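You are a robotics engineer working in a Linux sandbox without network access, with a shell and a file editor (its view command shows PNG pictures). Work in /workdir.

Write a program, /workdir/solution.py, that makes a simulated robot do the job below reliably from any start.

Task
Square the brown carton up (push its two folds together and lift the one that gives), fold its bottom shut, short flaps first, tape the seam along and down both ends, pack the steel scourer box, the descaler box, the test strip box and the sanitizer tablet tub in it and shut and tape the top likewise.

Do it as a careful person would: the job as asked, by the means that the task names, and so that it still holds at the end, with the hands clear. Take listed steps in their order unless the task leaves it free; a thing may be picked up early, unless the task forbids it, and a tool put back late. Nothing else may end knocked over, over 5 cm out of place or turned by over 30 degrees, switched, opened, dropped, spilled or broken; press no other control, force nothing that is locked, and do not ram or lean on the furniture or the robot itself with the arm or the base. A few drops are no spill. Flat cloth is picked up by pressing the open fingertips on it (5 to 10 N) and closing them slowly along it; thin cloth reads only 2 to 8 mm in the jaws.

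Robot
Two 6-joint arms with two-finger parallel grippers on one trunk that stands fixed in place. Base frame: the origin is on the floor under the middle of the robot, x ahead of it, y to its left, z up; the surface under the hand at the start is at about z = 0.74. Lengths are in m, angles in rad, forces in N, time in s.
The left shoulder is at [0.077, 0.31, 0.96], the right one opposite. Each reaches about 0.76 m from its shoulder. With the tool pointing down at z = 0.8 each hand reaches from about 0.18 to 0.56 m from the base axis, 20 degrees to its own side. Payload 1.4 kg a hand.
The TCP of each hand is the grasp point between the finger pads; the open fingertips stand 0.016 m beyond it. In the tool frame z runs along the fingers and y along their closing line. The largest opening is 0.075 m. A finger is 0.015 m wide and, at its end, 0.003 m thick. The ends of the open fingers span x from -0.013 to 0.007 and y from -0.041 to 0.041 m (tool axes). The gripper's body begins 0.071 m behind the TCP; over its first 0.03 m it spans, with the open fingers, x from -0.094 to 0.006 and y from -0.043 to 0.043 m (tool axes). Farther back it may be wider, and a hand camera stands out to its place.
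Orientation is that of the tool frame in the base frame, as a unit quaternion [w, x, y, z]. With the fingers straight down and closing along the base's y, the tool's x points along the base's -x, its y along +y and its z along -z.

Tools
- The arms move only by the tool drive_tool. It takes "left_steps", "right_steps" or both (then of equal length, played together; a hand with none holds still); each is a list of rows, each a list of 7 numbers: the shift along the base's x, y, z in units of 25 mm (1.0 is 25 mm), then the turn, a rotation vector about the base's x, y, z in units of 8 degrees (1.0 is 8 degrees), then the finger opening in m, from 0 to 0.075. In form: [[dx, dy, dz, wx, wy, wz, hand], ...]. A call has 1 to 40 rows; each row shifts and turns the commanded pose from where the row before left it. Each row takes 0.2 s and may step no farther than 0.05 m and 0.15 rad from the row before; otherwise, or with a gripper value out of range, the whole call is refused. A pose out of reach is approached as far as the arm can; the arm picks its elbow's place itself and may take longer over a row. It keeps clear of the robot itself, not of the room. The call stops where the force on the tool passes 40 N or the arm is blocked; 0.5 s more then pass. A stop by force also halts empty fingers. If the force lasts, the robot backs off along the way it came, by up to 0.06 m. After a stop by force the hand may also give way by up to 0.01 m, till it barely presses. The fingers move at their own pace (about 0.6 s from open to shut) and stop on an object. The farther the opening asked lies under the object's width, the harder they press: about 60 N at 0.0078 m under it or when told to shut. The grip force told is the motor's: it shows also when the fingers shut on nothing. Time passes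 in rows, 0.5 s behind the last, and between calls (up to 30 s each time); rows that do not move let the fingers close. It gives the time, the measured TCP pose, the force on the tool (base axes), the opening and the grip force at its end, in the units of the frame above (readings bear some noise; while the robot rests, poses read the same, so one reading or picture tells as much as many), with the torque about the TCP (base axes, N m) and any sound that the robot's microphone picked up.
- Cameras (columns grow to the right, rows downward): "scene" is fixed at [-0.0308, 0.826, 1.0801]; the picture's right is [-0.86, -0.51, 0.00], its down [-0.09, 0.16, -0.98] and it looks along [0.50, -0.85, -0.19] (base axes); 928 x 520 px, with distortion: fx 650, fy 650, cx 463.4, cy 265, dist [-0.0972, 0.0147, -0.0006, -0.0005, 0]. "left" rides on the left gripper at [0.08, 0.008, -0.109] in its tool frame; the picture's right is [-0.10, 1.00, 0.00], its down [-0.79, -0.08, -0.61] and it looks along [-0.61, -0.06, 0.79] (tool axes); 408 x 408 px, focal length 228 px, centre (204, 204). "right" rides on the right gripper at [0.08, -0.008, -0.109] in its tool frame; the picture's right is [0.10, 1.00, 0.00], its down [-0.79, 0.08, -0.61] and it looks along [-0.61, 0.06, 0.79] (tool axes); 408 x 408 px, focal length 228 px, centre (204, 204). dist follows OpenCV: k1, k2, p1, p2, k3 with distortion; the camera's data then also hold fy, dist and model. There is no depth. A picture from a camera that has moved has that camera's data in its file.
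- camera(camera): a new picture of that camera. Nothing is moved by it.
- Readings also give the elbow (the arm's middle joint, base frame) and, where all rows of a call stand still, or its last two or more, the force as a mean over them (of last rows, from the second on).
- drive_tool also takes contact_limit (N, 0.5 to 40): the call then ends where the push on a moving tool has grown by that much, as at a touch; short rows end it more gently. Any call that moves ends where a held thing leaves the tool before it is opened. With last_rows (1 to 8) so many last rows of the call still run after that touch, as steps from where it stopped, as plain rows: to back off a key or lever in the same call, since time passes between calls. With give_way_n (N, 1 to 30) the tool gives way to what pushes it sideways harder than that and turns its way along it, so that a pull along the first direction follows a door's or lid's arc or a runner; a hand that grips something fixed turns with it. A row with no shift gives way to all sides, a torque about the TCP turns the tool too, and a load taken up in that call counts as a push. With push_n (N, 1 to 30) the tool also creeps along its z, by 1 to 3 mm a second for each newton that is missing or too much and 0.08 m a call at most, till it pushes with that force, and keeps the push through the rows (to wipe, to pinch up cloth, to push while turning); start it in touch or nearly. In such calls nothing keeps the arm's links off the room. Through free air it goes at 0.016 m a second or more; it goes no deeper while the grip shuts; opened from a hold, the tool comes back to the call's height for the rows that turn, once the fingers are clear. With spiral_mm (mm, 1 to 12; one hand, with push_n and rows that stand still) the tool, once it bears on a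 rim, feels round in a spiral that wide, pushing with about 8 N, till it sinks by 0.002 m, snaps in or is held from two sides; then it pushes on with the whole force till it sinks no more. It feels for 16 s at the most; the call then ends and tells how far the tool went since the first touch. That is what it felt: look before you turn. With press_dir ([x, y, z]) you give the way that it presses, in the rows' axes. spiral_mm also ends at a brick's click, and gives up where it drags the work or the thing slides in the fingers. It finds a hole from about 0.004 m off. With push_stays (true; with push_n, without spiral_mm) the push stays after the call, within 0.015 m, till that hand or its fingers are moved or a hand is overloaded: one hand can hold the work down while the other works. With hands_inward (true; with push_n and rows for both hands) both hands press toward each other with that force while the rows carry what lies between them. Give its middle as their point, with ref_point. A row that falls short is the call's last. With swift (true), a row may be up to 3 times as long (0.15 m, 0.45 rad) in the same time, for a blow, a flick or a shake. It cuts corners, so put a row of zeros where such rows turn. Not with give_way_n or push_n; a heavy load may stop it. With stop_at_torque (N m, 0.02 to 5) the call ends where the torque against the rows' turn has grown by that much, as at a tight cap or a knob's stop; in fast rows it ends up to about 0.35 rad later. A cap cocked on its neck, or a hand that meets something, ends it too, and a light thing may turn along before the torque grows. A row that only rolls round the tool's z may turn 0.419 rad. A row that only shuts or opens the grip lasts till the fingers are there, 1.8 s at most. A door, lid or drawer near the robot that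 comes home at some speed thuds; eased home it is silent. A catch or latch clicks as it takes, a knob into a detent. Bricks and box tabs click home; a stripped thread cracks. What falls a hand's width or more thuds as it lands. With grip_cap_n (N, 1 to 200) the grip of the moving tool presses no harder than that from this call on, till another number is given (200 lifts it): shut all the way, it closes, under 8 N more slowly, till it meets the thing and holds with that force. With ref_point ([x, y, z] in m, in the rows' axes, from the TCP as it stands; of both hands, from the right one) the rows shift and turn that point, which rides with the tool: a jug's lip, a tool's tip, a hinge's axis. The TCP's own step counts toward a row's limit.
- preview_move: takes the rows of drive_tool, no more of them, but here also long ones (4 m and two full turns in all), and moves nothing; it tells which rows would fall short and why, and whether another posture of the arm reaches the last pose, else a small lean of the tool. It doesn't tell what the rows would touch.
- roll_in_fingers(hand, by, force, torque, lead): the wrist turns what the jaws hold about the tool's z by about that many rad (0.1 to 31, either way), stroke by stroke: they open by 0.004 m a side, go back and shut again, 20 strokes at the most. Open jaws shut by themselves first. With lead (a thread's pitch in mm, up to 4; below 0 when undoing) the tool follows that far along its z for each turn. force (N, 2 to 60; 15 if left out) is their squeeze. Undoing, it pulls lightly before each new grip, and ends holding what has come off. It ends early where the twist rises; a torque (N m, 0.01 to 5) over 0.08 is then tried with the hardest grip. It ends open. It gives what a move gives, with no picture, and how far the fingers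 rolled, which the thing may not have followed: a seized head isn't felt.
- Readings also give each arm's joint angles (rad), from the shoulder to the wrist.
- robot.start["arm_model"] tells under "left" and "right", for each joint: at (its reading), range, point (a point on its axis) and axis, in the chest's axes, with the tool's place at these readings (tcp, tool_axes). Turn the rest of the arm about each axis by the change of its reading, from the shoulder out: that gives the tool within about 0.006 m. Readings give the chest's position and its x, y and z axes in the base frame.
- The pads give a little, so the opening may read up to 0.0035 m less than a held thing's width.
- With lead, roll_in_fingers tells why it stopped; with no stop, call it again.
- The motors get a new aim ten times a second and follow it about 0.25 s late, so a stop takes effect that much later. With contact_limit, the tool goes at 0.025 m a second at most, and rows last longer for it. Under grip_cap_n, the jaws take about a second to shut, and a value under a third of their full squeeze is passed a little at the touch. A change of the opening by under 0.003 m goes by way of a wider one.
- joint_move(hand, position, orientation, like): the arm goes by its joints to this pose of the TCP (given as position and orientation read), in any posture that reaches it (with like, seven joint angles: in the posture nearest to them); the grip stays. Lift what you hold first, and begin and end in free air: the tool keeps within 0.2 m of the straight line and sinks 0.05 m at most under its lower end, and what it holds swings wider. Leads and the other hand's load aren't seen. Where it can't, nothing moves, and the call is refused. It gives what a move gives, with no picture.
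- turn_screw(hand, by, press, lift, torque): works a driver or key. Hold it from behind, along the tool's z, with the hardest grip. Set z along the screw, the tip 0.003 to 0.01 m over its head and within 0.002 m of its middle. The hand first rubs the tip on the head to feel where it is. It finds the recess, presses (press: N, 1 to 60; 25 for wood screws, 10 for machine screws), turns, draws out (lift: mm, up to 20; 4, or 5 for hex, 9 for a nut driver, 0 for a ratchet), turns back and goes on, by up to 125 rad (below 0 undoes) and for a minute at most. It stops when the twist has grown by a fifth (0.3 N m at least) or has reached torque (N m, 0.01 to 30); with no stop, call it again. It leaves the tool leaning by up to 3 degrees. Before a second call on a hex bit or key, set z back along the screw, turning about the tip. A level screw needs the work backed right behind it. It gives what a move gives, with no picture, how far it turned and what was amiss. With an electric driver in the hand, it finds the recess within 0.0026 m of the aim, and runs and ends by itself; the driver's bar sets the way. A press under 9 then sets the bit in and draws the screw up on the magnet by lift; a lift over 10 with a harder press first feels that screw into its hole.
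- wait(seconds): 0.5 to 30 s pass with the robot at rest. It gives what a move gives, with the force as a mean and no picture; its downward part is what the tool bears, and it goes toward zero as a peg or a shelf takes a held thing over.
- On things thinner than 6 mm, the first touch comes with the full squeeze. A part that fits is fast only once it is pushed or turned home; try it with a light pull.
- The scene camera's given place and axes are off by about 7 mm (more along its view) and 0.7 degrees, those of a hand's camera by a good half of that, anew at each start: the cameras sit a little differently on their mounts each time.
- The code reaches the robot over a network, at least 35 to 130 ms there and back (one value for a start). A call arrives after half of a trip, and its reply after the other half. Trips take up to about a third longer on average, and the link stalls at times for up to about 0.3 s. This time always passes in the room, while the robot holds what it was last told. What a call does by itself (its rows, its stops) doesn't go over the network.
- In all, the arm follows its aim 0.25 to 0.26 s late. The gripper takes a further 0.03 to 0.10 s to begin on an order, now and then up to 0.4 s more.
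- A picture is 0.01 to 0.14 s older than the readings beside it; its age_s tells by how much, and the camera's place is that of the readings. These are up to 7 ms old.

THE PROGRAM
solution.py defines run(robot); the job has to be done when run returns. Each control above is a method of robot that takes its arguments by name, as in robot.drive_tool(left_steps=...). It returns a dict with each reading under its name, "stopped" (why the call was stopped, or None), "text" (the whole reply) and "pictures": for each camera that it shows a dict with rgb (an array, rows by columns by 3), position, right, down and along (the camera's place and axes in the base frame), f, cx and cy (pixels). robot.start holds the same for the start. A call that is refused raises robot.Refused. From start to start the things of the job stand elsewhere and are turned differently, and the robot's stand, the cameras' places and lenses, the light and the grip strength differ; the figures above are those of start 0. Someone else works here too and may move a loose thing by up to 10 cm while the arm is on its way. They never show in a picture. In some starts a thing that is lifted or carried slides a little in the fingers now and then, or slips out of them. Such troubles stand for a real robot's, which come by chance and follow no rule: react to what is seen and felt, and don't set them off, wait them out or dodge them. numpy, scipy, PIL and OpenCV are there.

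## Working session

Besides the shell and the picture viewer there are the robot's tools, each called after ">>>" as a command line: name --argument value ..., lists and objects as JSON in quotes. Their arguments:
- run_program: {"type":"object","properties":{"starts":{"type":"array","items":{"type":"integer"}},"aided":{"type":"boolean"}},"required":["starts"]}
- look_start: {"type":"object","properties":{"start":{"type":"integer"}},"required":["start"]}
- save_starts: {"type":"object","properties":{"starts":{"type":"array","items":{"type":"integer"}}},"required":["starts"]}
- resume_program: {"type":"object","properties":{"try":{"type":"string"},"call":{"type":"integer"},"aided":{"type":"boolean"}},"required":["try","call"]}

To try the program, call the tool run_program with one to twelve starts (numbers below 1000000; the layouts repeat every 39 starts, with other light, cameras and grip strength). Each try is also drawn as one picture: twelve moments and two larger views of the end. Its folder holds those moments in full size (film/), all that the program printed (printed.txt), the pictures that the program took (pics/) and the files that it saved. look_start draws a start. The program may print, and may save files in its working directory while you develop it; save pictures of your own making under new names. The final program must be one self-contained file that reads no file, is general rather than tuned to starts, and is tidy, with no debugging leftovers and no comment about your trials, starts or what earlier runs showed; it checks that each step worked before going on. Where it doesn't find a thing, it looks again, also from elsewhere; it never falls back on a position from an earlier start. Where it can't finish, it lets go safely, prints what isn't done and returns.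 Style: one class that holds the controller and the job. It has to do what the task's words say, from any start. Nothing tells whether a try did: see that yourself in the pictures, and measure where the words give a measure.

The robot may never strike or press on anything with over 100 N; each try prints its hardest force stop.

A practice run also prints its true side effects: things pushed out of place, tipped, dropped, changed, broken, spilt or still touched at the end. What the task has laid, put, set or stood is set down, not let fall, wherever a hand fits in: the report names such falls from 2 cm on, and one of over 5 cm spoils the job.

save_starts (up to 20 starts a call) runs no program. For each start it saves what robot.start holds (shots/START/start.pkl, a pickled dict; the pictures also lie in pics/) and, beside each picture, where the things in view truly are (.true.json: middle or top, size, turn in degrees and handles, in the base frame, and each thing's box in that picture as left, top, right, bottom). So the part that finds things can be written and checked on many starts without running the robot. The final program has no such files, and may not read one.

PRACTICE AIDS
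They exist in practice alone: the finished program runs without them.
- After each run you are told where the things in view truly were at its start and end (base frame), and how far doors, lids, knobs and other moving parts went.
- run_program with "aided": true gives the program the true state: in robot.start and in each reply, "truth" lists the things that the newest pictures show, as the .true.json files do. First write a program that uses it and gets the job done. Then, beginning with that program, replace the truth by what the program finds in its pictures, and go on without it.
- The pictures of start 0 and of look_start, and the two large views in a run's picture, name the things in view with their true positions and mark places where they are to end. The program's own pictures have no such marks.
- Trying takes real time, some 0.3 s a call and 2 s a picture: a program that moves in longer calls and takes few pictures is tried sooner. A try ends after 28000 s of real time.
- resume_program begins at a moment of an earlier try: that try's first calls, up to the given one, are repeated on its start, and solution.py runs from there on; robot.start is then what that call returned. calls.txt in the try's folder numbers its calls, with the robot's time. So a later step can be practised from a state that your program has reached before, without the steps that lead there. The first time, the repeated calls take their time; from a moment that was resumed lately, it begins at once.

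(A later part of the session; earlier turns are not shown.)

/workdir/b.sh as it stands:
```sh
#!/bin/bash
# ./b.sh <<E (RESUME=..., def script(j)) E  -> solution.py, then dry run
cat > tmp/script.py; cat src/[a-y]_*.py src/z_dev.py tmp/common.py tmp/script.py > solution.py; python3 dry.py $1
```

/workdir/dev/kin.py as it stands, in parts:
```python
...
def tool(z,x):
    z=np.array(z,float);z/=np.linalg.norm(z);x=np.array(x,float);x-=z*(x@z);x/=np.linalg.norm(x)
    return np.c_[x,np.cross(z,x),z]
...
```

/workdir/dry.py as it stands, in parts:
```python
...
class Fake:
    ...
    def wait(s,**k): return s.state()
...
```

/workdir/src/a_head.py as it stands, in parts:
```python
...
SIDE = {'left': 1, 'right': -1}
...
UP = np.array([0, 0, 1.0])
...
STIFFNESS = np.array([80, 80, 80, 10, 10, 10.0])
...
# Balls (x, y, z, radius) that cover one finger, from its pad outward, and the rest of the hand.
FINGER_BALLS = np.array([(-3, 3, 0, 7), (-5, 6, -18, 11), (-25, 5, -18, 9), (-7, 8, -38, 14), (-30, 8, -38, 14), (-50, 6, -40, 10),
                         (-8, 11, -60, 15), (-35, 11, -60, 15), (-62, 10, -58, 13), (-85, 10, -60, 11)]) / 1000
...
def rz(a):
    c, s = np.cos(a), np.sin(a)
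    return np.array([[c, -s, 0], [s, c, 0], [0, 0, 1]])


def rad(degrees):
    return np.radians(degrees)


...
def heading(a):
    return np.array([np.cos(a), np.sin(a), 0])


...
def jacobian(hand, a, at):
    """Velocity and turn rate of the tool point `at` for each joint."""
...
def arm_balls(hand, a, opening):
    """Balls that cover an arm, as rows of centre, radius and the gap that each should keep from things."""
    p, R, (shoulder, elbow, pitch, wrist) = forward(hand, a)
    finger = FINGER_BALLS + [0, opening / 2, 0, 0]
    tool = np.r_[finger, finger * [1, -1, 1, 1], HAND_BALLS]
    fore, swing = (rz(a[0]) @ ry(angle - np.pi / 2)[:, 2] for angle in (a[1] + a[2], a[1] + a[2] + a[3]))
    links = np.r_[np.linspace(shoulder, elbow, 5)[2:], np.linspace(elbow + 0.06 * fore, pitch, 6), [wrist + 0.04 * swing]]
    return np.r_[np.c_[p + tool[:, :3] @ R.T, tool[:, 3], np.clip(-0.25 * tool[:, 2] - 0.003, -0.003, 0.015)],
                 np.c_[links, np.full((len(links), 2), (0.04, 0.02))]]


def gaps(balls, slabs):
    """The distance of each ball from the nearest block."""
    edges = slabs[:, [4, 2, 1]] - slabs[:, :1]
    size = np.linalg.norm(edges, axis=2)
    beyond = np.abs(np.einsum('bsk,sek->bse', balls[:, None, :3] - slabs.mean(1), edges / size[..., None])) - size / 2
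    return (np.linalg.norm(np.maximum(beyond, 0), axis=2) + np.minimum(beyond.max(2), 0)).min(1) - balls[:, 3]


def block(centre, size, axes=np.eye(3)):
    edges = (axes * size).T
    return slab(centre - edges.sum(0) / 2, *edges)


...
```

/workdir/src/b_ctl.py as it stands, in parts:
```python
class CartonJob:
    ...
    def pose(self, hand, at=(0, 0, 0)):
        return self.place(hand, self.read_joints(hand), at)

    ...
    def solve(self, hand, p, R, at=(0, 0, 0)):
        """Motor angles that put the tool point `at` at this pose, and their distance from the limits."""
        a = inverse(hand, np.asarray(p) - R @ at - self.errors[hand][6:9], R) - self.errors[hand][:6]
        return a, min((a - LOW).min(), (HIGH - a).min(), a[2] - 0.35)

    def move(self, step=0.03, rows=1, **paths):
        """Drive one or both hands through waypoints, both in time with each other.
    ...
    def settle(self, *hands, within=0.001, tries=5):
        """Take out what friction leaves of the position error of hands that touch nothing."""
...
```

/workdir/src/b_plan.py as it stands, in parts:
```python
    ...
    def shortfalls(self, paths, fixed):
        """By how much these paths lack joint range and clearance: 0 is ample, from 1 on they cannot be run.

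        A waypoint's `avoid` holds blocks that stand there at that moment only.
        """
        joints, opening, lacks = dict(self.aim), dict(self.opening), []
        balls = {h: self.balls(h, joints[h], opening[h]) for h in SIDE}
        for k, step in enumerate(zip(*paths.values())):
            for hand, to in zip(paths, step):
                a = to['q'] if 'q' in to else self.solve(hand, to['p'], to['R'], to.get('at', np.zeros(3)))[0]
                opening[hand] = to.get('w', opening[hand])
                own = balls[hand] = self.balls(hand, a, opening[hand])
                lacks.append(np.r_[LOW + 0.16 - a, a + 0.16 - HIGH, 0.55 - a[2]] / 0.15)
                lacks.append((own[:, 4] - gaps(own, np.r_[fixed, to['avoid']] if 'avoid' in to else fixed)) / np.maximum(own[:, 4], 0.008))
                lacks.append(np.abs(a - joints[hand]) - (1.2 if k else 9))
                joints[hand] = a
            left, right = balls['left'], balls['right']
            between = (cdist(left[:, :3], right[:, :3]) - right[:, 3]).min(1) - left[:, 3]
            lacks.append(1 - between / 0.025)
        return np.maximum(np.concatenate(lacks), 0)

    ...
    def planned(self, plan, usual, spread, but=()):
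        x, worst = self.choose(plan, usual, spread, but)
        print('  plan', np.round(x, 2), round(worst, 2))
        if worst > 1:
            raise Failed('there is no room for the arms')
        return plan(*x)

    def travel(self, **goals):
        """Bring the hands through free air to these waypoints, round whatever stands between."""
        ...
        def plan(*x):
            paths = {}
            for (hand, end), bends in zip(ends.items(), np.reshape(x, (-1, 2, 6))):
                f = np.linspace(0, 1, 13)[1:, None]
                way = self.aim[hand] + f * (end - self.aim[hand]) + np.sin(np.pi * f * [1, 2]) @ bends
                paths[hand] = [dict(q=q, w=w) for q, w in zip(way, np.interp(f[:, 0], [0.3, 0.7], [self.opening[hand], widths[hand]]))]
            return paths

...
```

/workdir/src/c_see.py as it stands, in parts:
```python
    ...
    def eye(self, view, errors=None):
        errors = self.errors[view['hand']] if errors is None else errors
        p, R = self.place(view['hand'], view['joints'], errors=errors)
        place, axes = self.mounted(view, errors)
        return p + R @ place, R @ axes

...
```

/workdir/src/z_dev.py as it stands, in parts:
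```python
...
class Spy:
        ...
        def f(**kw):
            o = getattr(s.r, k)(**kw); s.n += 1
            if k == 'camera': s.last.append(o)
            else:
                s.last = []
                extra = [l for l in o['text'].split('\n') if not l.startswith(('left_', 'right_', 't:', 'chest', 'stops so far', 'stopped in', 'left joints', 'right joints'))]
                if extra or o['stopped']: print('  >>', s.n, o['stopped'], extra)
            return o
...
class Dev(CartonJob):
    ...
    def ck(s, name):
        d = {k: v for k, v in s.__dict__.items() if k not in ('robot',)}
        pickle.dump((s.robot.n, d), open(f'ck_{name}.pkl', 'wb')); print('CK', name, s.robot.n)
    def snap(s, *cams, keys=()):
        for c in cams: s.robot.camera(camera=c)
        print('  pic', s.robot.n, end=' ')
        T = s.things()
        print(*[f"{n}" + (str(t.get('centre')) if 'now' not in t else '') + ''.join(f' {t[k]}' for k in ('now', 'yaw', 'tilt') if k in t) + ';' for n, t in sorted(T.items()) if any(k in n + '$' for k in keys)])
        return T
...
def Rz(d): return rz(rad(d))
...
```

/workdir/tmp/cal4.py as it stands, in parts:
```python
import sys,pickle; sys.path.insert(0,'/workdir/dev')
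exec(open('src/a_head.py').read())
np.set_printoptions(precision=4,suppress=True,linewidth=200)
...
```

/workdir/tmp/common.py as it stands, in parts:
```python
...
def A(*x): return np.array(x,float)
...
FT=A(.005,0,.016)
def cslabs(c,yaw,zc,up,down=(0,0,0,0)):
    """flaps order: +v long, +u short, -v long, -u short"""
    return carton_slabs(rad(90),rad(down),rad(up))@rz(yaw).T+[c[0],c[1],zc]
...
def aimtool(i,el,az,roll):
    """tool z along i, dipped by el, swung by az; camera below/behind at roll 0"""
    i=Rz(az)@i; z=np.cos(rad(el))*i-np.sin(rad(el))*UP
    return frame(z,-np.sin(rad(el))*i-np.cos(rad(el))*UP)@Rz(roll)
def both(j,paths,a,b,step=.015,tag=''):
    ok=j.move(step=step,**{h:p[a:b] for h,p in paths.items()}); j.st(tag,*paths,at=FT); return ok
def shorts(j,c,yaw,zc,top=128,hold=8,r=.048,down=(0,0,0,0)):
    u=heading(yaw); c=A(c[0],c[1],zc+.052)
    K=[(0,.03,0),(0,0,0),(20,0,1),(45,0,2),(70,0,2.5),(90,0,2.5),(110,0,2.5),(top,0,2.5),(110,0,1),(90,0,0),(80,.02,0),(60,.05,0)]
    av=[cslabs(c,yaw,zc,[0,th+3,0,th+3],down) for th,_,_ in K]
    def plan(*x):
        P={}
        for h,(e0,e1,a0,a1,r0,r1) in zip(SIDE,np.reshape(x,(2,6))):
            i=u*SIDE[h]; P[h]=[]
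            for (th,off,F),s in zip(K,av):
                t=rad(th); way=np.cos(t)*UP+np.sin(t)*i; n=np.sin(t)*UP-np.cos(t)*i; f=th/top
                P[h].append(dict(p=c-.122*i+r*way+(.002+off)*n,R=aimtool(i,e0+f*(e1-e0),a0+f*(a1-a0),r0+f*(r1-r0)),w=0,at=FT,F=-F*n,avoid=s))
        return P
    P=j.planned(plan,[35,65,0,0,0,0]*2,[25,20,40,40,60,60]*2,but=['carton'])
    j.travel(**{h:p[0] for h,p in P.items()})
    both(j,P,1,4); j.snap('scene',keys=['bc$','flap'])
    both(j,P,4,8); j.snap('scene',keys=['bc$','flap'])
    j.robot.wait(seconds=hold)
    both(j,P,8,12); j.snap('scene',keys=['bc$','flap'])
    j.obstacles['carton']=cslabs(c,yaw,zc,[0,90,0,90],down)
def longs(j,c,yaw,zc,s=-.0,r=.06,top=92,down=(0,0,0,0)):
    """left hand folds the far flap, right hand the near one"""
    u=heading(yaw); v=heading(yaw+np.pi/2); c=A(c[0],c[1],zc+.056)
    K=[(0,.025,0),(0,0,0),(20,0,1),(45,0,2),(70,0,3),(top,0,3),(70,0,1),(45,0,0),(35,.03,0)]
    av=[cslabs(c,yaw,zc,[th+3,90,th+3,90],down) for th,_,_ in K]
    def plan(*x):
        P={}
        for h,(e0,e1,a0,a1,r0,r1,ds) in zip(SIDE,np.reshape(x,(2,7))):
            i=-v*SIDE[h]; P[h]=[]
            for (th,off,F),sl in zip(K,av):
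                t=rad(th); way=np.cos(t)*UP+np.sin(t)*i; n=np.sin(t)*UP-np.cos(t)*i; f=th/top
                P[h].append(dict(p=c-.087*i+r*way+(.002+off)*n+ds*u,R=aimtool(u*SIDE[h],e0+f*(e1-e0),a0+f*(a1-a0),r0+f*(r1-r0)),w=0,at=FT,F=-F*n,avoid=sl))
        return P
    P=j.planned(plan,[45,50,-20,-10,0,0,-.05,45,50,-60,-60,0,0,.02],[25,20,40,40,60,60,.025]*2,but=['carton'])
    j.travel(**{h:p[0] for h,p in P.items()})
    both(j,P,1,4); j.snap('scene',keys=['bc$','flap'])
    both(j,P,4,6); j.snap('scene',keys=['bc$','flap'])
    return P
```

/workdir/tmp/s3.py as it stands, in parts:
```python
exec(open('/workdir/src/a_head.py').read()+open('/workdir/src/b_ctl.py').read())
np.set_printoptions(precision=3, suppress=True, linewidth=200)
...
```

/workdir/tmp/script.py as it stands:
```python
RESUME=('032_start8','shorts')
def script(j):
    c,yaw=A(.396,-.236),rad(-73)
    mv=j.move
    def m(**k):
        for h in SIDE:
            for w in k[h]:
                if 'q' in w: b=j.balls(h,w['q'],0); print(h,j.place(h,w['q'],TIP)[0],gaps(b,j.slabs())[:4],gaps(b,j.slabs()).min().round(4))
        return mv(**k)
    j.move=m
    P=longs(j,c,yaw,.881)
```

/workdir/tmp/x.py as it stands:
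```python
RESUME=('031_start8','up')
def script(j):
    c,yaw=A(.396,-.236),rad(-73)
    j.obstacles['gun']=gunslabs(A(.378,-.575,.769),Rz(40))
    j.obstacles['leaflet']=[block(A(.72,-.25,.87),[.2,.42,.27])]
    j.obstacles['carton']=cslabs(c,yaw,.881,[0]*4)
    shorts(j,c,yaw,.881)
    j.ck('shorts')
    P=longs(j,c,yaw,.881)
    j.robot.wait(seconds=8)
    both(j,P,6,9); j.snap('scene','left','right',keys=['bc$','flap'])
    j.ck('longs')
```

View /workdir/tmp/a.png

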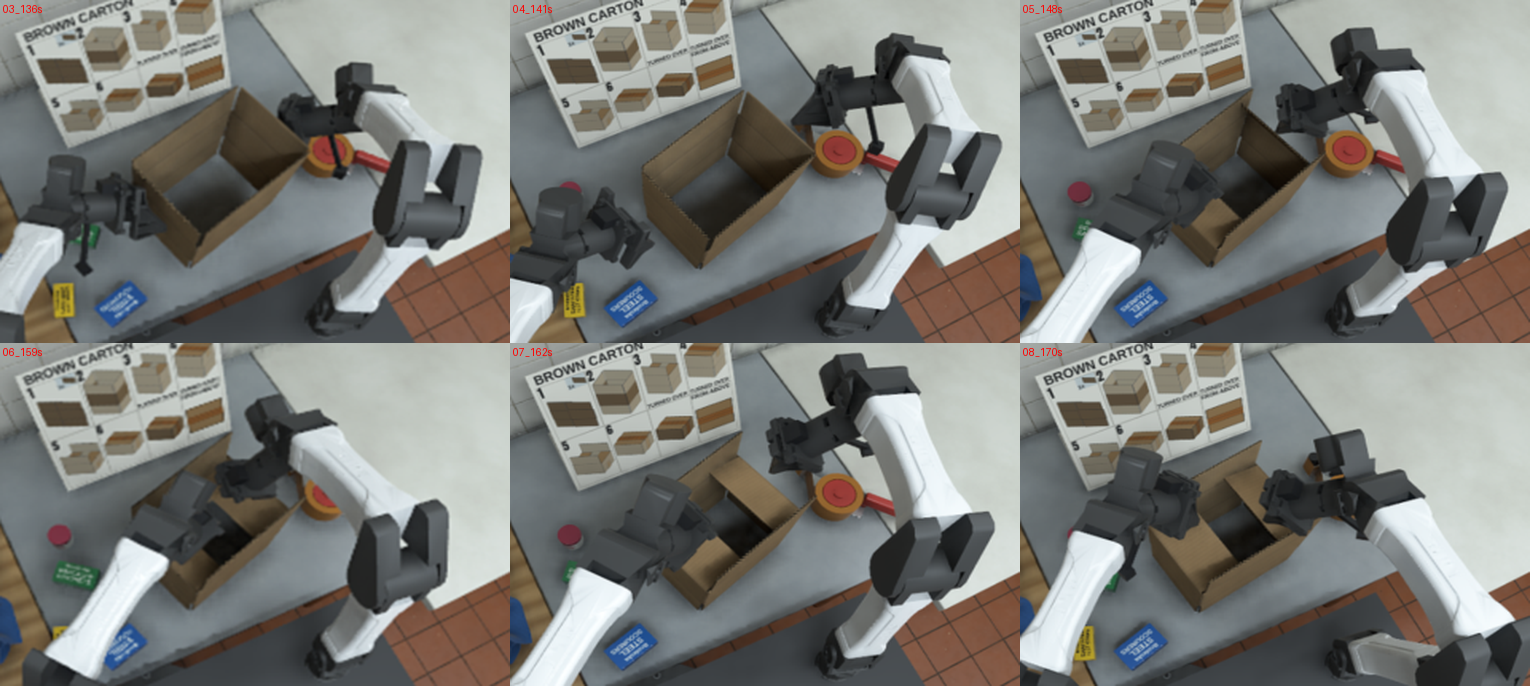

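```bash
cd /workdir && python3 - <<'E'
s=open('src/a_head.py').read()
s=s.replace("FINGER_BALLS = np.array([(-3, 3, 0, 7),","FINGER_BALLS = np.array([(-3, 2, 11, 5), (-3, 3, 0, 7),")
s=s.replace("np.clip(-0.25 * tool[:, 2] - 0.003, -0.003, 0.015)","np.clip(-0.25 * tool[:, 2] - 0.002, -0.005, 0.015)")
open('src/a_head.py','w').write(s)
s=open('src/b_plan.py').read()
s=s.replace("""                lacks.append((own[:, 4] - gaps(own, np.r_[fixed, to['avoid']] if 'avoid' in to else fixed)) / np.maximum(own[:, 4], 0.008))
""","""                wanted = np.maximum(own[:, 4], to.get('spare', -1))
                lacks.append((wanted - gaps(own, np.r_[fixed, to['avoid']] if 'avoid' in to else fixed)) / np.maximum(wanted, 0.008))
""")
s=s.replace("A waypoint's `avoid` holds blocks that stand there at that moment only.","A waypoint's `avoid` holds blocks that stand there at that moment only, `spare` a gap for the fingertips too.")
s=s.replace("""                paths[hand] = [dict(q=q, w=w) for q, w in zip(way, np.interp(f[:, 0], [0.3, 0.7], [self.opening[hand], widths[hand]]))]
""","""                paths[hand] = [dict(q=q, w=np.interp(t, [0.3, 0.7], [self.opening[hand], widths[hand]]), spare=min(0.025, 0.15 * min(t, 1 - t)))
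                               for q, t in zip(way, f[:, 0])]
""")
open('src/b_plan.py','w').write(s)
s=open('tmp/common.py').read()
s=s.replace("top=128,hold=8,r=.048","top=138,hold=6,r=.052")
s=s.replace("K=[(0,.03,0),(0,0,0),(20,0,1),(45,0,2),(70,0,2.5),(90,0,2.5),(110,0,2.5),(top,0,2.5),(110,0,1),(90,0,0),(80,.02,0),(60,.05,0)]","K=[(0,.03,0),(0,0,0),(20,0,2.5),(45,0,5),(70,0,5),(90,0,5),(115,0,5),(top,0,5),(110,0,2),(90,0,0),(80,.03,0),(70,.1,0)]")
s=s.replace("K=[(0,.025,0),(0,0,0),(20,0,1),(45,0,2),(70,0,3),(top,0,3),(70,0,1),(45,0,0),(35,.03,0)]","K=[(0,.025,0),(0,0,0),(20,0,3),(45,0,6),(70,0,6),(top,0,6),(70,0,3),(45,0,0),(35,.03,0)]")
s=s.replace("""        P={}
        for h,(e0,e1,a0,a1,r0,r1,ds) in zip(SIDE,np.reshape(x,(2,7))):""","""        P={}; ds=x[12]
        for h,(e0,e1,a0,a1,r0,r1) in zip(SIDE,np.reshape(x[:12],(2,6))):""")
s=s.replace("[45,50,-20,-10,0,0,-.05,45,50,-60,-60,0,0,.02],[25,20,40,40,60,60,.025]*2","[45,50,-30,-10,0,0,45,50,-60,-30,0,0,-.03],[25,20,40,40,60,60]*2+[.025]")
s=s.replace("    j.obstacles['carton']=cslabs(c,yaw,zc,[0,90,0,90],down)","    j.obstacles['carton']=[block(A(c[0],c[1],zc),[.25,.18,.285],rz(yaw))]")
open('tmp/common.py','w').write(s)
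E
time ./b.sh < tmp/x.py
```

```text
  plan [ 34.83  64.86  -0.12  -0.52   0.05  -0.04  33.98  66.22 -54.73 -46.87   7.27  -2.96] 0.05
  plan [0. 0. 0. 0. 0. 0. 0. 0. 0. 0. 0. 0. 0. 0. 0. 0. 0. 0. 0. 0. 0. 0. 0. 0.] 0.0
  plan [ 14.77  45.99 -30.37  -8.64  10.3  -17.3   45.    46.43 -60.   -29.79  -0.   -21.93  -0.04] 0.03
  plan [ 0.02 -0.03 -0.02 -0.03  0.    0.   -0.03  0.    0.    0.02 -0.01 -0.01  0.   -0.04  0.    0.06  0.    0.01 -0.01  0.05  0.   -0.09 -0.01 -0.01] 0.02
dry ok 8 calls 26 s {'left': (np.float64(0.2), 74, array([-40.,  56.,  31.,  45., -47.,  33.])), 'right': (np.float64(0.15), 69, array([-18.,  12.,  74.,  79.,  36., -68.]))}
real	0m6.630s
user	0m6.494s
sys	0m0.089s
```

>>> resume_program --try "031_start8" --call 65 --aided true

```text
start 8: the program ran to its end; ended at 189 s after 18 calls; force stops 0; side effects: none; picture: runs/033_start8/film.png
truly, at the start (base frame, m): brown carton middle [0.39, -0.165, 0.742], turned -90.0 degrees; steel scourer box middle [0.263, 0.018, 0.762], turned 106.0 degrees; brown carton inside top [0.34, -0.165, 0.828], turned -90.0 degrees; descaler box middle [0.454, 0.034, 0.758], turned -130.0 degrees; test strip box middle [0.321, 0.119, 0.753], turned -21.0 degrees; sanitizer tablet tub middle [0.557, 0.027, 0.762], turned -147.0 degrees; brown carton front bottom flap middle [0.291, -0.165, 0.742], turned to 0.0 degrees (shut 90.0, open 0.0); brown carton left bottom flap middle [0.295, -0.13, 0.749], turned to 0.0 degrees (shut 90.0, open 0.0); brown carton back bottom flap middle [0.291, -0.335, 0.752], turned to 0.0 degrees (shut 90.0, open 0.0); brown carton left wall middle [0.39, -0.13, 0.749], turned to 2.0 degrees (shut 90.0, open 0.0); brown carton back wall middle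 [0.39, -0.335, 0.752], turned to 178.0 degrees (shut 90.0, open 0.0); brown carton front top flap middle [0.489, -0.165, 0.742], turned to 0.0 degrees (shut 90.0, open 0.0); brown carton left top flap middle [0.485, -0.13, 0.749], turned to 0.0 degrees (shut 90.0, open 0.0); brown carton back top flap middle [0.489, -0.335, 0.752], turned to 0.0 degrees (shut 90.0, open 0.0); blue tea towel middle [0.382, 0.302, 0.764], its own corners [[0.32, 0.398, 0.742], [0.338, 0.267, 0.741], [0.362, 0.2, 0.742], [0.518, 0.381, 0.742]], 27% lying open; red tape gun middle [0.399, -0.54, 0.769], turned 0.0 degrees
truly, at the end (base frame, m): brown carton middle [0.278, -0.282, 0.881], turned -73.0 degrees; steel scourer box middle [0.263, 0.018, 0.762], turned 106.0 degrees; brown carton inside top [0.361, -0.257, 0.931], turned -73.0 degrees; descaler box middle [0.454, 0.034, 0.758], turned -130.0 degrees; test strip box middle [0.321, 0.119, 0.753], turned -21.0 degrees; brown carton front bottom flap middle [0.311, -0.272, 0.963], turned to 53.0 degrees (shut 90.0, open 0.0); brown carton back bottom flap middle [0.438, -0.241, 0.979], turned to 11.5 degrees (shut 90.0, open 0.0); brown carton left bottom flap middle [0.338, -0.185, 0.931], turned to 93.4 degrees (shut 90.0, open 0.0); brown carton back wall middle [0.446, -0.239, 0.881], turned to 92.3 degrees (shut 90.0, open 0.0); brown carton right bottom flap middle [0.386, -0.335, 0.933], turned to 89.8 degrees (shut 90.0, open 0.0); brown carton left wall middle [0.327, -0.144, 0.881], turned to 87.7 degrees (shut 90.0, open 0.0); brown carton back top flap middle [0.447, -0.238, 0.783], turned to -1.0 degrees (shut 90.0, open 0.0); brown carton front top flap middle [0.279, -0.282, 0.783], turned to 1.8 degrees (shut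 90.0, open 0.0); brown carton left top flap middle [0.327, -0.144, 0.787], turned to -0.0 degrees (shut 90.0, open 0.0); carton leaflet middle [0.769, -0.245, 0.873], turned -90.0 degrees; red tape gun middle [0.378, -0.575, 0.769], turned 40.0 degrees
truly, parts that move: brown carton front bottom flap turns from 90 (shut) to 0 (open) degrees: 0 at the start, -1.5 to 90.3 on the way, 53 at the end; brown carton left bottom flap turns from 90 (shut) to 0 (open) degrees: 0 at the start, 0 to 156.4 on the way, 93.4 at the end; brown carton back bottom flap turns from 90 (shut) to 0 (open) degrees: 0 at the start, -1.5 to 24.4 on the way, 11.5 at the end; brown carton left wall turns from 90 (shut) to 0 (open) degrees: 2 at the start, 2 to 88.8 on the way, 87.7 at the end; brown carton back wall turns from 90 (shut) to 0 (open) degrees: 178 at the start, 91.2 to 178 on the way, 92.3 at the end; brown carton front top flap turns from 90 (shut) to 0 (open) degrees: 0 at the start, 0 to 8.2 on the way, 1.8 at the end; brown carton left top flap turns from 90 (shut) to 0 (open) degrees: 0 at the start, 0 to 0 on the way, -0 at the end; brown carton back top flap turns from 90 (shut) to 0 (open) degrees: 0 at the start, -2.3 to 1.5 on the way, -1 at the end
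.0; bc back top flap 1.5; bc front bottom flap 0.0; bc front top flap 0.0; bc left bottom flap 44.2; bc left top flap -0.0; bc right bottom flap 40.5; bc right top flap 0.0;
 l 69 [ 0.369 -0.146  0.886] e [ -2   8 -10] [2.  1.2 0.6] F [-3.1, 1.9, 0.6] w 0.0
 r 69 [ 0.423 -0.323  0.892] e [ 2 -5 -3] [-0.9  0.  -0.6] F [-4.5, 2.3, 1.3] w 0.0
  pic 70 bc[0.316, -0.262, 0.881] -72.0 90; bc back bottom flap -1.5; bc front bottom flap -1.5; bc front top flap 0.3; bc left bottom flap 152.1; bc left top flap -0.0; bc right bottom flap 139.4; bc right top flap 0.0;
 l 72 [ 0.363 -0.136  1.043] e [-2 -3 -4] [ 0.2  0.4 -0.4] F [-0.9, -0.3, -3.4] w 0.0
 r 72 [ 0.427 -0.338  1.046] e [ 0  2 -1] [0.1 0.1 0.3] F [-4.0, 3.2, -2.9] w 0.0
  pic 73 bc[0.316, -0.262, 0.881] -72.0 90; bc back bottom flap -1.5; bc back top flap 1.1; bc front bottom flap -1.5; bc front top flap 0.4; bc left bottom flap 93.6; bc left top flap -0.0; bc right bottom flap 83.7; bc right top flap 0.0;
CK shorts 73
  plan [ 14.77  45.99 -30.37  -8.64  10.3  -17.3   45.    46.43 -60.   -29.79  -0.   -21.93  -0.04] 0.03
  plan [ 0.02 -0.03 -0.02 -0.03  0.    0.   -0.03  0.    0.    0.02 -0.01 -0.01  0.   -0.04  0.    0.06  0.    0.01 -0.01  0.05  0.   -0.09 -0.01 -0.01] 0.02
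 l 75 [ 0.458 -0.173  0.981] e [29 13  0] [ 0.2 -3.4  3.4] F [10.8, 1.5, 3.1] w 0.0
 r 75 [ 0.331 -0.215  0.975] e [-10  -2  -6] [-0.3  3.2 -0.8] F [-8.1, -2.3, 3.6] w 0.0
  pic 76 bc[0.315, -0.263, 0.881] -74.0 90; bc back bottom flap 13.4; bc back top flap -0.5; bc front bottom flap 34.4; bc front top flap 1.9; bc left bottom flap 93.4; bc left top flap -0.0; bc right bottom flap 84.1; bc right top flap 0.0;
 l 77 [ 0.449 -0.165  0.953] e [38 26 17] [ 0.7 -4.8  3.9] F [-0.2, 11.9, 10.6] w 0.0
 r 77 [ 0.339 -0.212  0.935] e [-20  -4  -2] [-0.5  5.3 -2.1] F [-4.5, -3.0, 11.7] w 0.0
  pic 78 bc[0.305, -0.266, 0.881] -74.0 90; bc back bottom flap 23.5; bc back top flap -2.3; bc front bottom flap 90.1; bc front top flap 8.1; bc left bottom flap 93.4; bc left top flap -0.0; bc right bottom flap 89.8; bc right top flap 0.0;
 l 80 [ 0.463 -0.177  1.003] e [ 3 -1 -1] [-0.  -0.3  0.7] F [-6.9, 4.0, -1.7] w 0.0
 r 80 [ 0.311 -0.221  1.005] e [1 1 0] [-0.4 -0.2  0.3] F [-0.6, 1.5, -2.5] w 0.0
  pic 83 bc[0.278, -0.282, 0.881] -73.0 90; bc back bottom flap 11.5; bc back top flap -1.0; bc front bottom flap 53.0; bc front top flap 1.8; bc left bottom flap 93.4; bc left top flap -0.0; bc right bottom flap 89.8; bc right top flap 0.0;
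CK longs 83
```

```bash
cd /workdir && python3 - <<'E'
s=open('tmp/common.py').read()
s=s.replace("top=138,hold=6,r=.052","top=158,hold=5,r=.052")
s=s.replace("(70,0,5),(90,0,5),(115,0,5),(top,0,5),(110,0,2)","(75,0,4.5),(105,0,4.5),(135,0,4),(top,0,4),(125,0,2)")
s=s.replace("(90,0,0),(80,.03,0),(70,.1,0)]","(95,0,0),(80,.03,0),(70,.1,0)]")
s=s.replace("[35,65,0,0,0,0]*2","[35,75,0,0,0,0]*2")
s=s.replace("""    both(j,P,1,4); j.snap('scene',keys=['bc$','flap'])
    both(j,P,4,6); j.snap('scene',keys=['bc$','flap'])
""","""    for k in range(1,6): both(j,P,k,k+1); j.snap('scene',keys=['bc$','bottom flap'])
""")
open('tmp/common.py','w').write(s)
E
time ./b.sh < tmp/x.py
```

```text
  plan [ 39.44  67.77  -7.05  43.4  -13.74  38.94  27.81  80.8  -59.17 -40.51   9.71 -13.85] 0.58
  plan [0. 0. 0. 0. 0. 0. 0. 0. 0. 0. 0. 0. 0. 0. 0. 0. 0. 0. 0. 0. 0. 0. 0. 0.] 0.0
  plan [ 14.77  45.99 -30.37  -8.64  10.3  -17.3   45.    46.43 -60.   -29.79  -0.   -21.93  -0.04] 0.03
  plan [ 0.03 -0.04 -0.03 -0.02  0.    0.01 -0.03  0.01 -0.    0.01 -0.01 -0.01  0.   -0.04 -0.    0.06  0.    0.01 -0.01  0.05 -0.01 -0.08 -0.01 -0.01] 0.02
dry ok 11 calls 28 s {'left': (np.float64(0.18), 68, array([-60.,  61.,  30.,  69.,  12.,  11.])), 'right': (np.float64(0.15), 69, array([-18.,  12.,  74.,  79.,  35., -70.]))}
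real	0m19.867s
user	0m18.766s
sys	0m0.167s
```

>>> resume_program --try "031_start8" --call 65 --aided true

```text
start 8: the program ran to its end; ended at 202 s after 24 calls; force stops 0; side effects: none; picture: runs/034_start8/film.png
truly, at the start (base frame, m): brown carton middle [0.39, -0.165, 0.742], turned -90.0 degrees; steel scourer box middle [0.263, 0.018, 0.762], turned 106.0 degrees; brown carton inside top [0.34, -0.165, 0.828], turned -90.0 degrees; descaler box middle [0.454, 0.034, 0.758], turned -130.0 degrees; test strip box middle [0.321, 0.119, 0.753], turned -21.0 degrees; sanitizer tablet tub middle [0.557, 0.027, 0.762], turned -147.0 degrees; brown carton front bottom flap middle [0.291, -0.165, 0.742], turned to 0.0 degrees (shut 90.0, open 0.0); brown carton left bottom flap middle [0.295, -0.13, 0.749], turned to 0.0 degrees (shut 90.0, open 0.0); brown carton back bottom flap middle [0.291, -0.335, 0.752], turned to 0.0 degrees (shut 90.0, open 0.0); brown carton left wall middle [0.39, -0.13, 0.749], turned to 2.0 degrees (shut 90.0, open 0.0); brown carton back wall middle [0.39, -0.335, 0.752], turned to 178.0 degrees (shut 90.0, open 0.0); brown carton front top flap middle [0.489, -0.165, 0.742], turned to 0.0 degrees (shut 90.0, open 0.0); brown carton left top flap middle [0.485, -0.13, 0.749], turned to 0.0 degrees (shut 90.0, open 0.0); brown carton back top flap middle [0.489, -0.335, 0.752], turned to 0.0 degrees (shut 90.0, open 0.0); blue tea towel middle [0.382, 0.302, 0.764], its own corners [[0.32, 0.398, 0.742], [0.338, 0.267, 0.741], [0.362, 0.2, 0.742], [0.518, 0.381, 0.742]], 27% lying open; red tape gun middle [0.399, -0.54, 0.769], turned 0.0 degrees
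truly, at the end (base frame, m): brown carton middle [0.276, -0.261, 0.881], turned -79.0 degrees; steel scourer box middle [0.263, 0.018, 0.762], turned 106.0 degrees; brown carton inside top [0.361, -0.245, 0.931], turned -79.0 degrees; descaler box middle [0.454, 0.034, 0.758], turned -130.0 degrees; test strip box middle [0.321, 0.119, 0.753], turned -21.0 degrees; brown carton front bottom flap middle [0.31, -0.254, 0.963], turned to 53.1 degrees (shut 90.0, open 0.0); brown carton back bottom flap middle [0.436, -0.224, 0.979], turned to 12.8 degrees (shut 90.0, open 0.0); brown carton left bottom flap middle [0.347, -0.164, 0.928], turned to 97.2 degrees (shut 90.0, open 0.0); brown carton back wall middle [0.445, -0.222, 0.881], turned to 87.9 degrees (shut 90.0, open 0.0); brown carton right bottom flap middle [0.374, -0.319, 0.931], turned to 92.8 degrees (shut 90.0, open 0.0); brown carton left wall middle [0.338, -0.122, 0.881], turned to 92.1 degrees (shut 90.0, open 0.0); brown carton back top flap middle [0.446, -0.222, 0.783], turned to -1.2 degrees (shut 90.0, open 0.0); brown carton front top flap middle [0.277, -0.261, 0.783], turned to 1.7 degrees (shut 90.0, open 0.0); brown carton left top flap middle [0.338, -0.122, 0.787], turned to -0.0 degrees (shut 90.0, open 0.0); carton leaflet middle [0.769, -0.245, 0.873], turned -90.0 degrees; red tape gun middle [0.378, -0.575, 0.769], turned 40.0 degrees
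truly, parts that move: brown carton front bottom flap turns from 90 (shut) to 0 (open) degrees: 0 at the start, -1.5 to 90.4 on the way, 53.1 at the end; brown carton left bottom flap turns from 90 (shut) to 0 (open) degrees: 0 at the start, 0 to 163.2 on the way, 97.2 at the end; brown carton back bottom flap turns from 90 (shut) to 0 (open) degrees: 0 at the start, -1.5 to 26.3 on the way, 12.8 at the end; brown carton left wall turns from 90 (shut) to 0 (open) degrees: 2 at the start, 2 to 92.1 on the way, 92.1 at the end; brown carton back wall turns from 90 (shut) to 0 (open) degrees: 178 at the start, 87.9 to 178 on the way, 87.9 at the end; brown carton front top flap turns from 90 (shut) to 0 (open) degrees: 0 at the start, 0 to 5.6 on the way, 1.7 at the end; brown carton left top flap turns from 90 (shut) to 0 (open) degrees: 0 at the start, 0 to 0 on the way, -0 at the end; brown carton back top flap turns from 90 (shut) to 0 (open) degrees: 0 at the start, -3.7 to 0.8 on the way, -1.2 at the end
72.0 90; bc back bottom flap -1.5; bc back top flap 0.7; bc front bottom flap -1.5; bc front top flap 0.1; bc left bottom flap 97.6; bc left top flap -0.0; bc right bottom flap 92.9; bc right top flap 0.0;
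CK shorts 73
  plan [ 14.77  45.99 -30.37  -8.64  10.3  -17.3   45.    46.43 -60.   -29.79  -0.   -21.93  -0.04] 0.03
  plan [ 0.03 -0.04 -0.03 -0.02  0.    0.01 -0.03  0.01 -0.    0.01 -0.01 -0.01  0.   -0.04 -0.    0.06  0.    0.01 -0.01  0.05 -0.01 -0.08 -0.01 -0.01] 0.02
 l 75 [ 0.472 -0.17   0.988] e [ 2  4 -9] [1.  0.8 0.8] F [7.5, -4.0, 0.7] w 0.0
 r 75 [ 0.296 -0.227  0.992] e [-3 -1 -5] [-0.5  1.7 -0.1] F [-2.6, -1.0, -2.5] w 0.0
  pic 76 bc[0.314, -0.261, 0.881] -73.0 89; bc back bottom flap 1.4; bc front bottom flap 1.7; bc left bottom flap 97.4; bc right bottom flap 92.9;
 l 77 [ 0.463 -0.174  0.988] e [13  6 -6] [ 0.2 -0.9  1.8] F [8.9, -2.2, 0.8] w 0.0
 r 77 [ 0.312 -0.22   0.987] e [-8  0 -7] [ 0.2  2.9 -0.8] F [-5.8, -0.8, 0.0] w 0.0
  pic 78 bc[0.316, -0.261, 0.881] -74.0 90; bc back bottom flap 10.2; bc front bottom flap 12.3; bc left bottom flap 97.3; bc right bottom flap 92.9;
 l 79 [ 0.456 -0.176  0.985] e [27 10  4] [-0.4 -3.7  3. ] F [8.0, 2.8, 3.4] w 0.0
 r 79 [ 0.328 -0.214  0.973] e [-13  -1  -8] [ 0.   4.  -0.8] F [-9.1, -1.0, 2.3] w 0.0
  pic 80 bc[0.314, -0.261, 0.881] -74.0 90; bc back bottom flap 15.2; bc front bottom flap 33.2; bc left bottom flap 97.3; bc right bottom flap 92.9;
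 l 81 [ 0.452 -0.179  0.966] e [37 11  7] [-0.5 -5.3  3.9] F [2.2, 6.4, 5.4] w 0.0
 r 81 [ 0.338 -0.212  0.952] e [-17  -3  -7] [-0.6  5.  -1.4] F [-6.7, -0.4, 4.1] w 0.0
  pic 82 bc[0.309, -0.263, 0.881] -74.0 90; bc back bottom flap 22.5; bc front bottom flap 68.6; bc left bottom flap 97.3; bc right bottom flap 92.9;
 l 83 [ 0.454 -0.176  0.955] e [43 16 18] [-1.  -6.4  4.2] F [1.0, 8.1, 7.9] w 0.0
 r 83 [ 0.339 -0.21   0.935] e [-20  -2  -2] [-0.2  5.1 -1.5] F [-3.3, -2.6, 12.6] w 0.0
  pic 84 bc[0.308, -0.263, 0.881] -74.0 90; bc back bottom flap 25.7; bc front bottom flap 90.4; bc left bottom flap 97.3; bc right bottom flap 92.9;
 l 86 [ 0.46  -0.178  1.005] e [ 0 -2  0] [-0.1 -0.4  0.3] F [-6.2, 5.1, -1.9] w 0.0
 r 86 [ 0.309 -0.222  1.005] e [0 1 0] [-0.3  0.3  0.2] F [0.8, 1.6, -2.3] w 0.0
  pic 89 bc[0.276, -0.261, 0.881] -79.0 90; bc back bottom flap 12.8; bc back top flap -1.2; bc front bottom flap 53.1; bc front top flap 1.7; bc left bottom flap 97.2; bc left top flap -0.0; bc right bottom flap 92.8; bc right top flap 0.0;
CK longs 89
```

```bash
cd /workdir && python3 - <<'E'
s=open('src/b_ctl.py').read()
s+='''
    def push(self, paths, step=0.015, within=0.006, most=10):
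        """Follow waypoints against a resistance, and push harder or less where a hand trails or leads."""
        extra = {h: np.zeros(3) for h in paths}
        for ways in zip(*paths.values()):
            for _ in range(3):
                if not self.move(step, **{h: dict(to, F=to['F'] + extra[h]) for h, to in zip(paths, ways)}):
                    return False
                behind = {h: to['p'] - self.pose(h, to['at'])[0] for h, to in zip(paths, ways)}
                for hand, to in zip(paths, ways):
                    give = jacobian(hand, self.aim[hand], to['at'])[:3]
                    extra[hand] += 0.8 * np.linalg.solve(give / STIFFNESS @ give.T + 0.0012 * np.eye(3), behind[hand])
                    extra[hand] *= min(1, most / (np.linalg.norm(extra[hand]) + 1e-9))
                print('   ', {h[0]: (np.round(behind[h] * 1e3), np.round(self.wrench[h][:3], 1)) for h in paths})
                if max(map(np.linalg.norm, behind.values())) < within:
                    break
        return True
'''
open('src/b_ctl.py','w').write(s)
s=open('tmp/common.py').read()
s=s.replace("s=-.0,r=.06,top=92","s=-.0,r=.066,top=89")
s=s.replace("K=[(0,.025,0),(0,0,0),(20,0,3),(45,0,6),(70,0,6),(top,0,6),(70,0,3),(45,0,0),(35,.03,0)]","K=[(0,.025,0),(0,0,0),(15,0,5),(35,0,6),(60,0,6),(top,0,6),(70,0,3),(50,0,0),(45,.03,0)]")
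s=s.replace("""    for k in range(1,6): both(j,P,k,k+1); j.snap('scene',keys=['bc$','bottom flap'])
""","""    both(j,P,1,2); j.settle(*SIDE,within=.003,tries=2)
    j.push({h:p[2:6] for h,p in P.items()}); j.snap('scene',keys=['bc$','flap'])
""")
s=s.replace("[45,50,-30,-10,0,0,45,50,-60,-30,0,0,-.03],[25,20,40,40,60,60]*2+[.025]","[45,50,-50,-20,0,0,45,50,-60,-30,0,0,-.02],[25,20,40,40,60,60]*2+[.02]")
s+='''
def holddown(j,c,yaw,zc,s=-.085,w=.066,F=14):
    u=heading(yaw); v=heading(yaw+np.pi/2); c=A(c[0],c[1],zc+.056)+s*u
    def plan(el,az):
        R=Rz(az)@aimtool(u,el,0,0)
        return dict(left=[dict(p=c+h*UP,R=R,w=w,at=FT,F=-f*UP,avoid=cslabs(c-s*u,yaw,zc,[t,90,t,90])) for h,f,t in ((.075,0,53),(.045,0,56),(.03,.5*F,67),(.015,.8*F,80),(.002,F,91))])
    P=j.planned(plan,[55,0],[10,5],but=['carton'])
    j.travel(left=P['left'][0]); both(j,P,1,2); j.push(dict(left=P['left'][2:]),within=.003); j.snap('scene',keys=['bc$','flap'])
'''
open('tmp/common.py','w').write(s)
E
time ./b.sh <<'E'
RESUME=('034_start8','shorts')
def script(j):
    c,yaw=A(.397,-.237),rad(-72)
    P=longs(j,c,yaw,.881)
    j.robot.wait(seconds=5)
    both(j,P,6,9); j.snap('scene',keys=['bc$','flap'])
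    j.obstacles['carton']=[block(A(c[0],c[1],.865),[.25,.18,.25],rz(yaw))]
    j.travel(right=dict(q=rad([-25,0,78,72,0,0])))
    j.ck('longs')
    holddown(j,c,yaw,.881)
    j.ck('held')
E
```

```text
  plan [ 35.5   28.24   3.78 -37.23 -53.66  34.83  42.67  42.4  -60.87 -32.79   5.08  17.18  -0.04] 0.22
  plan [ 0.02 -0.03 -0.02 -0.02  0.01 -0.   -0.03  0.01 -0.    0.01 -0.01  0.01 -0.01 -0.04 -0.    0.07  0.    0.01  0.01  0.05  0.   -0.08 -0.   -0.03] 0.05
    {'l': (array([ 0., -0.,  0.]), array([-4.6, -1.5, -1.3])), 'r': (array([ 0., -0., -0.]), array([ 4.6,  1.5, -1.3]))}
    {'l': (array([ 0., -0.,  0.]), array([-4.7, -1.5, -3.4])), 'r': (array([ 0.,  0., -0.]), array([ 4.7,  1.5, -3.4]))}
    {'l': (array([-0., -0., -0.]), array([-2.9, -0.9, -5.2])), 'r': (array([ 0.,  0., -0.]), array([ 2.9,  0.9, -5.2]))}
    {'l': (array([-0.,  0.,  0.]), array([-0.1, -0. , -6. ])), 'r': (array([ 0.,  0., -0.]), array([ 0.1,  0. , -6. ]))}
  plan [0. 0. 0. 0. 0. 0. 0. 0. 0. 0. 0. 0.] 0.0
  plan [52.44  0.08] 0.0
  plan [ 0.   -0.02  0.02 -0.01 -0.    0.   -0.   -0.01  0.01 -0.   -0.   -0.  ] 0.01
    {'l': (array([ 0., -0., -0.]), array([ 0.,  0., -7.]))}
    {'l': (array([ 0., -0., -0.]), array([  0. ,  -0. , -11.2]))}
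    {'l': (array([ 0., -0.,  0.]), array([  0.,  -0., -14.]))}
dry ok 13 calls 30 s {'left': (np.float64(0.19), 73, array([-39.,  56.,  31.,  43., -23., -35.])), 'right': (np.float64(0.28), 86, array([-25.,   0.,  78.,  72.,   0.,   0.]))}
real	0m18.376s
user	0m17.490s
sys	0m0.197s
```

>>> resume_program --try "034_start8" --call 73 --aided true

```text
start 8: the program ran to its end; ended at 234 s after 29 calls; force stops 0; side effects: carton left bottom is still touched; carton back bottom is still touched; carton front bottom is still touched; picture: runs/035_start8/film.png
truly, at the start (base frame, m): brown carton middle [0.39, -0.165, 0.742], turned -90.0 degrees; steel scourer box middle [0.263, 0.018, 0.762], turned 106.0 degrees; brown carton inside top [0.34, -0.165, 0.828], turned -90.0 degrees; descaler box middle [0.454, 0.034, 0.758], turned -130.0 degrees; test strip box middle [0.321, 0.119, 0.753], turned -21.0 degrees; sanitizer tablet tub middle [0.557, 0.027, 0.762], turned -147.0 degrees; brown carton front bottom flap middle [0.291, -0.165, 0.742], turned to 0.0 degrees (shut 90.0, open 0.0); brown carton left bottom flap middle [0.295, -0.13, 0.749], turned to 0.0 degrees (shut 90.0, open 0.0); brown carton back bottom flap middle [0.291, -0.335, 0.752], turned to 0.0 degrees (shut 90.0, open 0.0); brown carton left wall middle [0.39, -0.13, 0.749], turned to 2.0 degrees (shut 90.0, open 0.0); brown carton back wall middle [0.39, -0.335, 0.752], turned to 178.0 degrees (shut 90.0, open 0.0); brown carton front top flap middle [0.489, -0.165, 0.742], turned to 0.0 degrees (shut 90.0, open 0.0); brown carton left top flap middle [0.485, -0.13, 0.749], turned to 0.0 degrees (shut 90.0, open 0.0); brown carton back top flap middle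 [0.489, -0.335, 0.752], turned to 0.0 degrees (shut 90.0, open 0.0); blue tea towel middle [0.382, 0.302, 0.764], its own corners [[0.32, 0.398, 0.742], [0.338, 0.267, 0.741], [0.362, 0.2, 0.742], [0.518, 0.381, 0.742]], 27% lying open; red tape gun middle [0.399, -0.54, 0.769], turned 0.0 degrees
truly, at the end (base frame, m): brown carton middle [0.384, -0.244, 0.881], turned -49.0 degrees; steel scourer box middle [0.263, 0.018, 0.762], turned 106.0 degrees; descaler box middle [0.454, 0.034, 0.758], turned -130.0 degrees; sanitizer tablet tub middle [0.557, 0.027, 0.762], turned -147.0 degrees; brown carton left bottom flap middle [0.398, -0.129, 0.925], turned to 100.1 degrees (shut 90.0, open 0.0); brown carton left wall middle [0.371, -0.097, 0.88], turned to 88.2 degrees (shut 90.0, open 0.0); brown carton front bottom flap middle [0.377, -0.251, 0.979], turned to -15.8 degrees (shut 90.0, open 0.0); brown carton back bottom flap middle [0.49, -0.157, 0.955], turned to 63.1 degrees (shut 90.0, open 0.0); brown carton left top flap middle [0.37, -0.097, 0.785], turned to -0.0 degrees (shut 90.0, open 0.0); brown carton right bottom flap middle [0.505, -0.246, 0.93], turned to 92.3 degrees (shut 90.0, open 0.0); brown carton back wall middle [0.518, -0.133, 0.879], turned to 91.8 degrees (shut 90.0, open 0.0); brown carton front top flap middle [0.383, -0.245, 0.783], turned to -1.2 degrees (shut 90.0, open 0.0); brown carton back top flap middle [0.51, -0.14, 0.782], turned to 13.1 degrees (shut 90.0, open 0.0); brown carton right wall middle [0.532, -0.279, 0.88], turned to 88.2 degrees (shut 90.0, open 0.0); brown carton right top flap middle [0.531, -0.28, 0.786], turned to 0.0 degrees (shut 90.0, open 0.0); red tape gun middle [0.378, -0.575, 0.769], turned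 40.0 degrees
truly, parts that move: brown carton front bottom flap turns from 90 (shut) to 0 (open) degrees: 0 at the start, -15.8 to 52 on the way, -15.8 at the end; brown carton left bottom flap turns from 90 (shut) to 0 (open) degrees: 0 at the start, 0 to 163.2 on the way, 100.1 at the end; brown carton back bottom flap turns from 90 (shut) to 0 (open) degrees: 0 at the start, -1.5 to 65.2 on the way, 63.1 at the end; brown carton left wall turns from 90 (shut) to 0 (open) degrees: 2 at the start, 2 to 88.2 on the way, 88.2 at the end; brown carton back wall turns from 90 (shut) to 0 (open) degrees: 178 at the start, 91.8 to 178 on the way, 91.8 at the end; brown carton front top flap turns from 90 (shut) to 0 (open) degrees: 0 at the start, -2.1 to 2.7 on the way, -1.2 at the end; brown carton left top flap turns from 90 (shut) to 0 (open) degrees: 0 at the start, 0 to 0 on the way, -0 at the end; brown carton back top flap turns from 90 (shut) to 0 (open) degrees: 0 at the start, 0 to 13.1 on the way, 13.1 at the end
ay([ 2., -0.,  2.]), array([ 4.4,  1.3, -2.7]))}
    {'l': (array([31.,  5., 12.]), array([-3.7, -1.3, -5.2])), 'r': (array([-1., -2., -2.]), array([ 2.6,  0.6, -4. ]))}
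    {'l': (array([32.,  2., 17.]), array([-1.2, -0.7, -4.4])), 'r': (array([-3., -2., -2.]), array([ 2.5,  0.3, -4.3]))}
    {'l': (array([17., -0., 13.]), array([ 1.4, -0.4, -3.3])), 'r': (array([-7., -3., -3.]), array([ 2.1, -0.1, -4.4]))}
    {'l': (array([-40., -11.,  -5.]), array([ 5.5,  0.7, -3.2])), 'r': (array([20.,  8., 18.]), array([-1.4, -1.5, -5.3]))}
    {'l': (array([-28.,  -8.,  -2.]), array([ 2.1, -0.5, -3.5])), 'r': (array([15.,  7., 15.]), array([ 0.2, -0.7, -2.8]))}
    {'l': (array([-10.,  -6.,  -0.]), array([-0.4, -1.4, -3.6])), 'r': (array([ 9.,  4., 10.]), array([ 1.4,  0.1, -0.8]))}
  pic 86 bc[0.379, -0.236, 0.881] -65.0 88; bc back bottom flap 26.9; bc back top flap 0.9; bc front bottom flap 22.1; bc front top flap 2.7; bc left bottom flap 97.1; bc left top flap -0.0; bc right bottom flap 92.6;
 l 88 [ 0.447 -0.185  1.009] e [ 1 -4  3] [-0.7 -1.   0.1] F [-6.7, 4.4, -2.6] w 0.0
 r 88 [ 0.325 -0.221  1.005] e [ 0 -1 -1] [-0.3  0.   0.2] F [-0.4, 1.4, -2.3] w 0.0
  pic 89 bc[0.387, -0.246, 0.881] -55.0 90; bc back bottom flap 28.4; bc back top flap 0.9; bc front bottom flap 19.5; bc front top flap 1.2; bc left bottom flap 97.2; bc left top flap -0.0; bc right bottom flap 92.6; bc right top flap 0.0;
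  plan [0. 0. 0. 0. 0. 0. 0. 0. 0. 0. 0. 0.] 0.0
CK longs 90
  plan [52.44  0.08] 0.0
  plan [ 0.   -0.02  0.02 -0.01 -0.    0.   -0.   -0.01  0.01 -0.   -0.   -0.  ] 0.01
 l 92 [ 0.37  -0.153  0.976] e [ 0  3 -6] [1.4 0.8 0.8] F [6.7, -6.7, 2.4] w 0.0658
    {'l': (array([ 3., -2.,  1.]), array([ 0.,  0., -7.]))}
    {'l': (array([ 3., -2.,  3.]), array([ 0.3, -0.2, -7. ]))}
    {'l': (array([ 2., -1.,  2.]), array([ 0.6, -0.3, -6.8]))}
    {'l': (array([5., 0., 3.]), array([  0.8,  -0.4, -10.9]))}
    {'l': (array([6., 0., 5.]), array([  1.2,  -0.3, -10.6]))}
    {'l': (array([5., 0., 5.]), array([  1.7,  -0.1, -10.1]))}
    {'l': (array([ 7., -2., 11.]), array([  2. ,   0.1, -12.4]))}
    {'l': (array([ 6., -2., 11.]), array([  2.4,   0.3, -11.2]))}
    {'l': (array([ 6., -2., 11.]), array([  2.7,   0.6, -10.1]))}
  pic 102 bc[0.384, -0.244, 0.881] -49.0 91; bc back bottom flap 63.1; bc back top flap 13.1; bc front bottom flap -15.8; bc front top flap -1.2; bc left bottom flap 100.1; bc left top flap -0.0; bc right bottom flap 92.3; bc right top flap 0.0;
CK held 102
```

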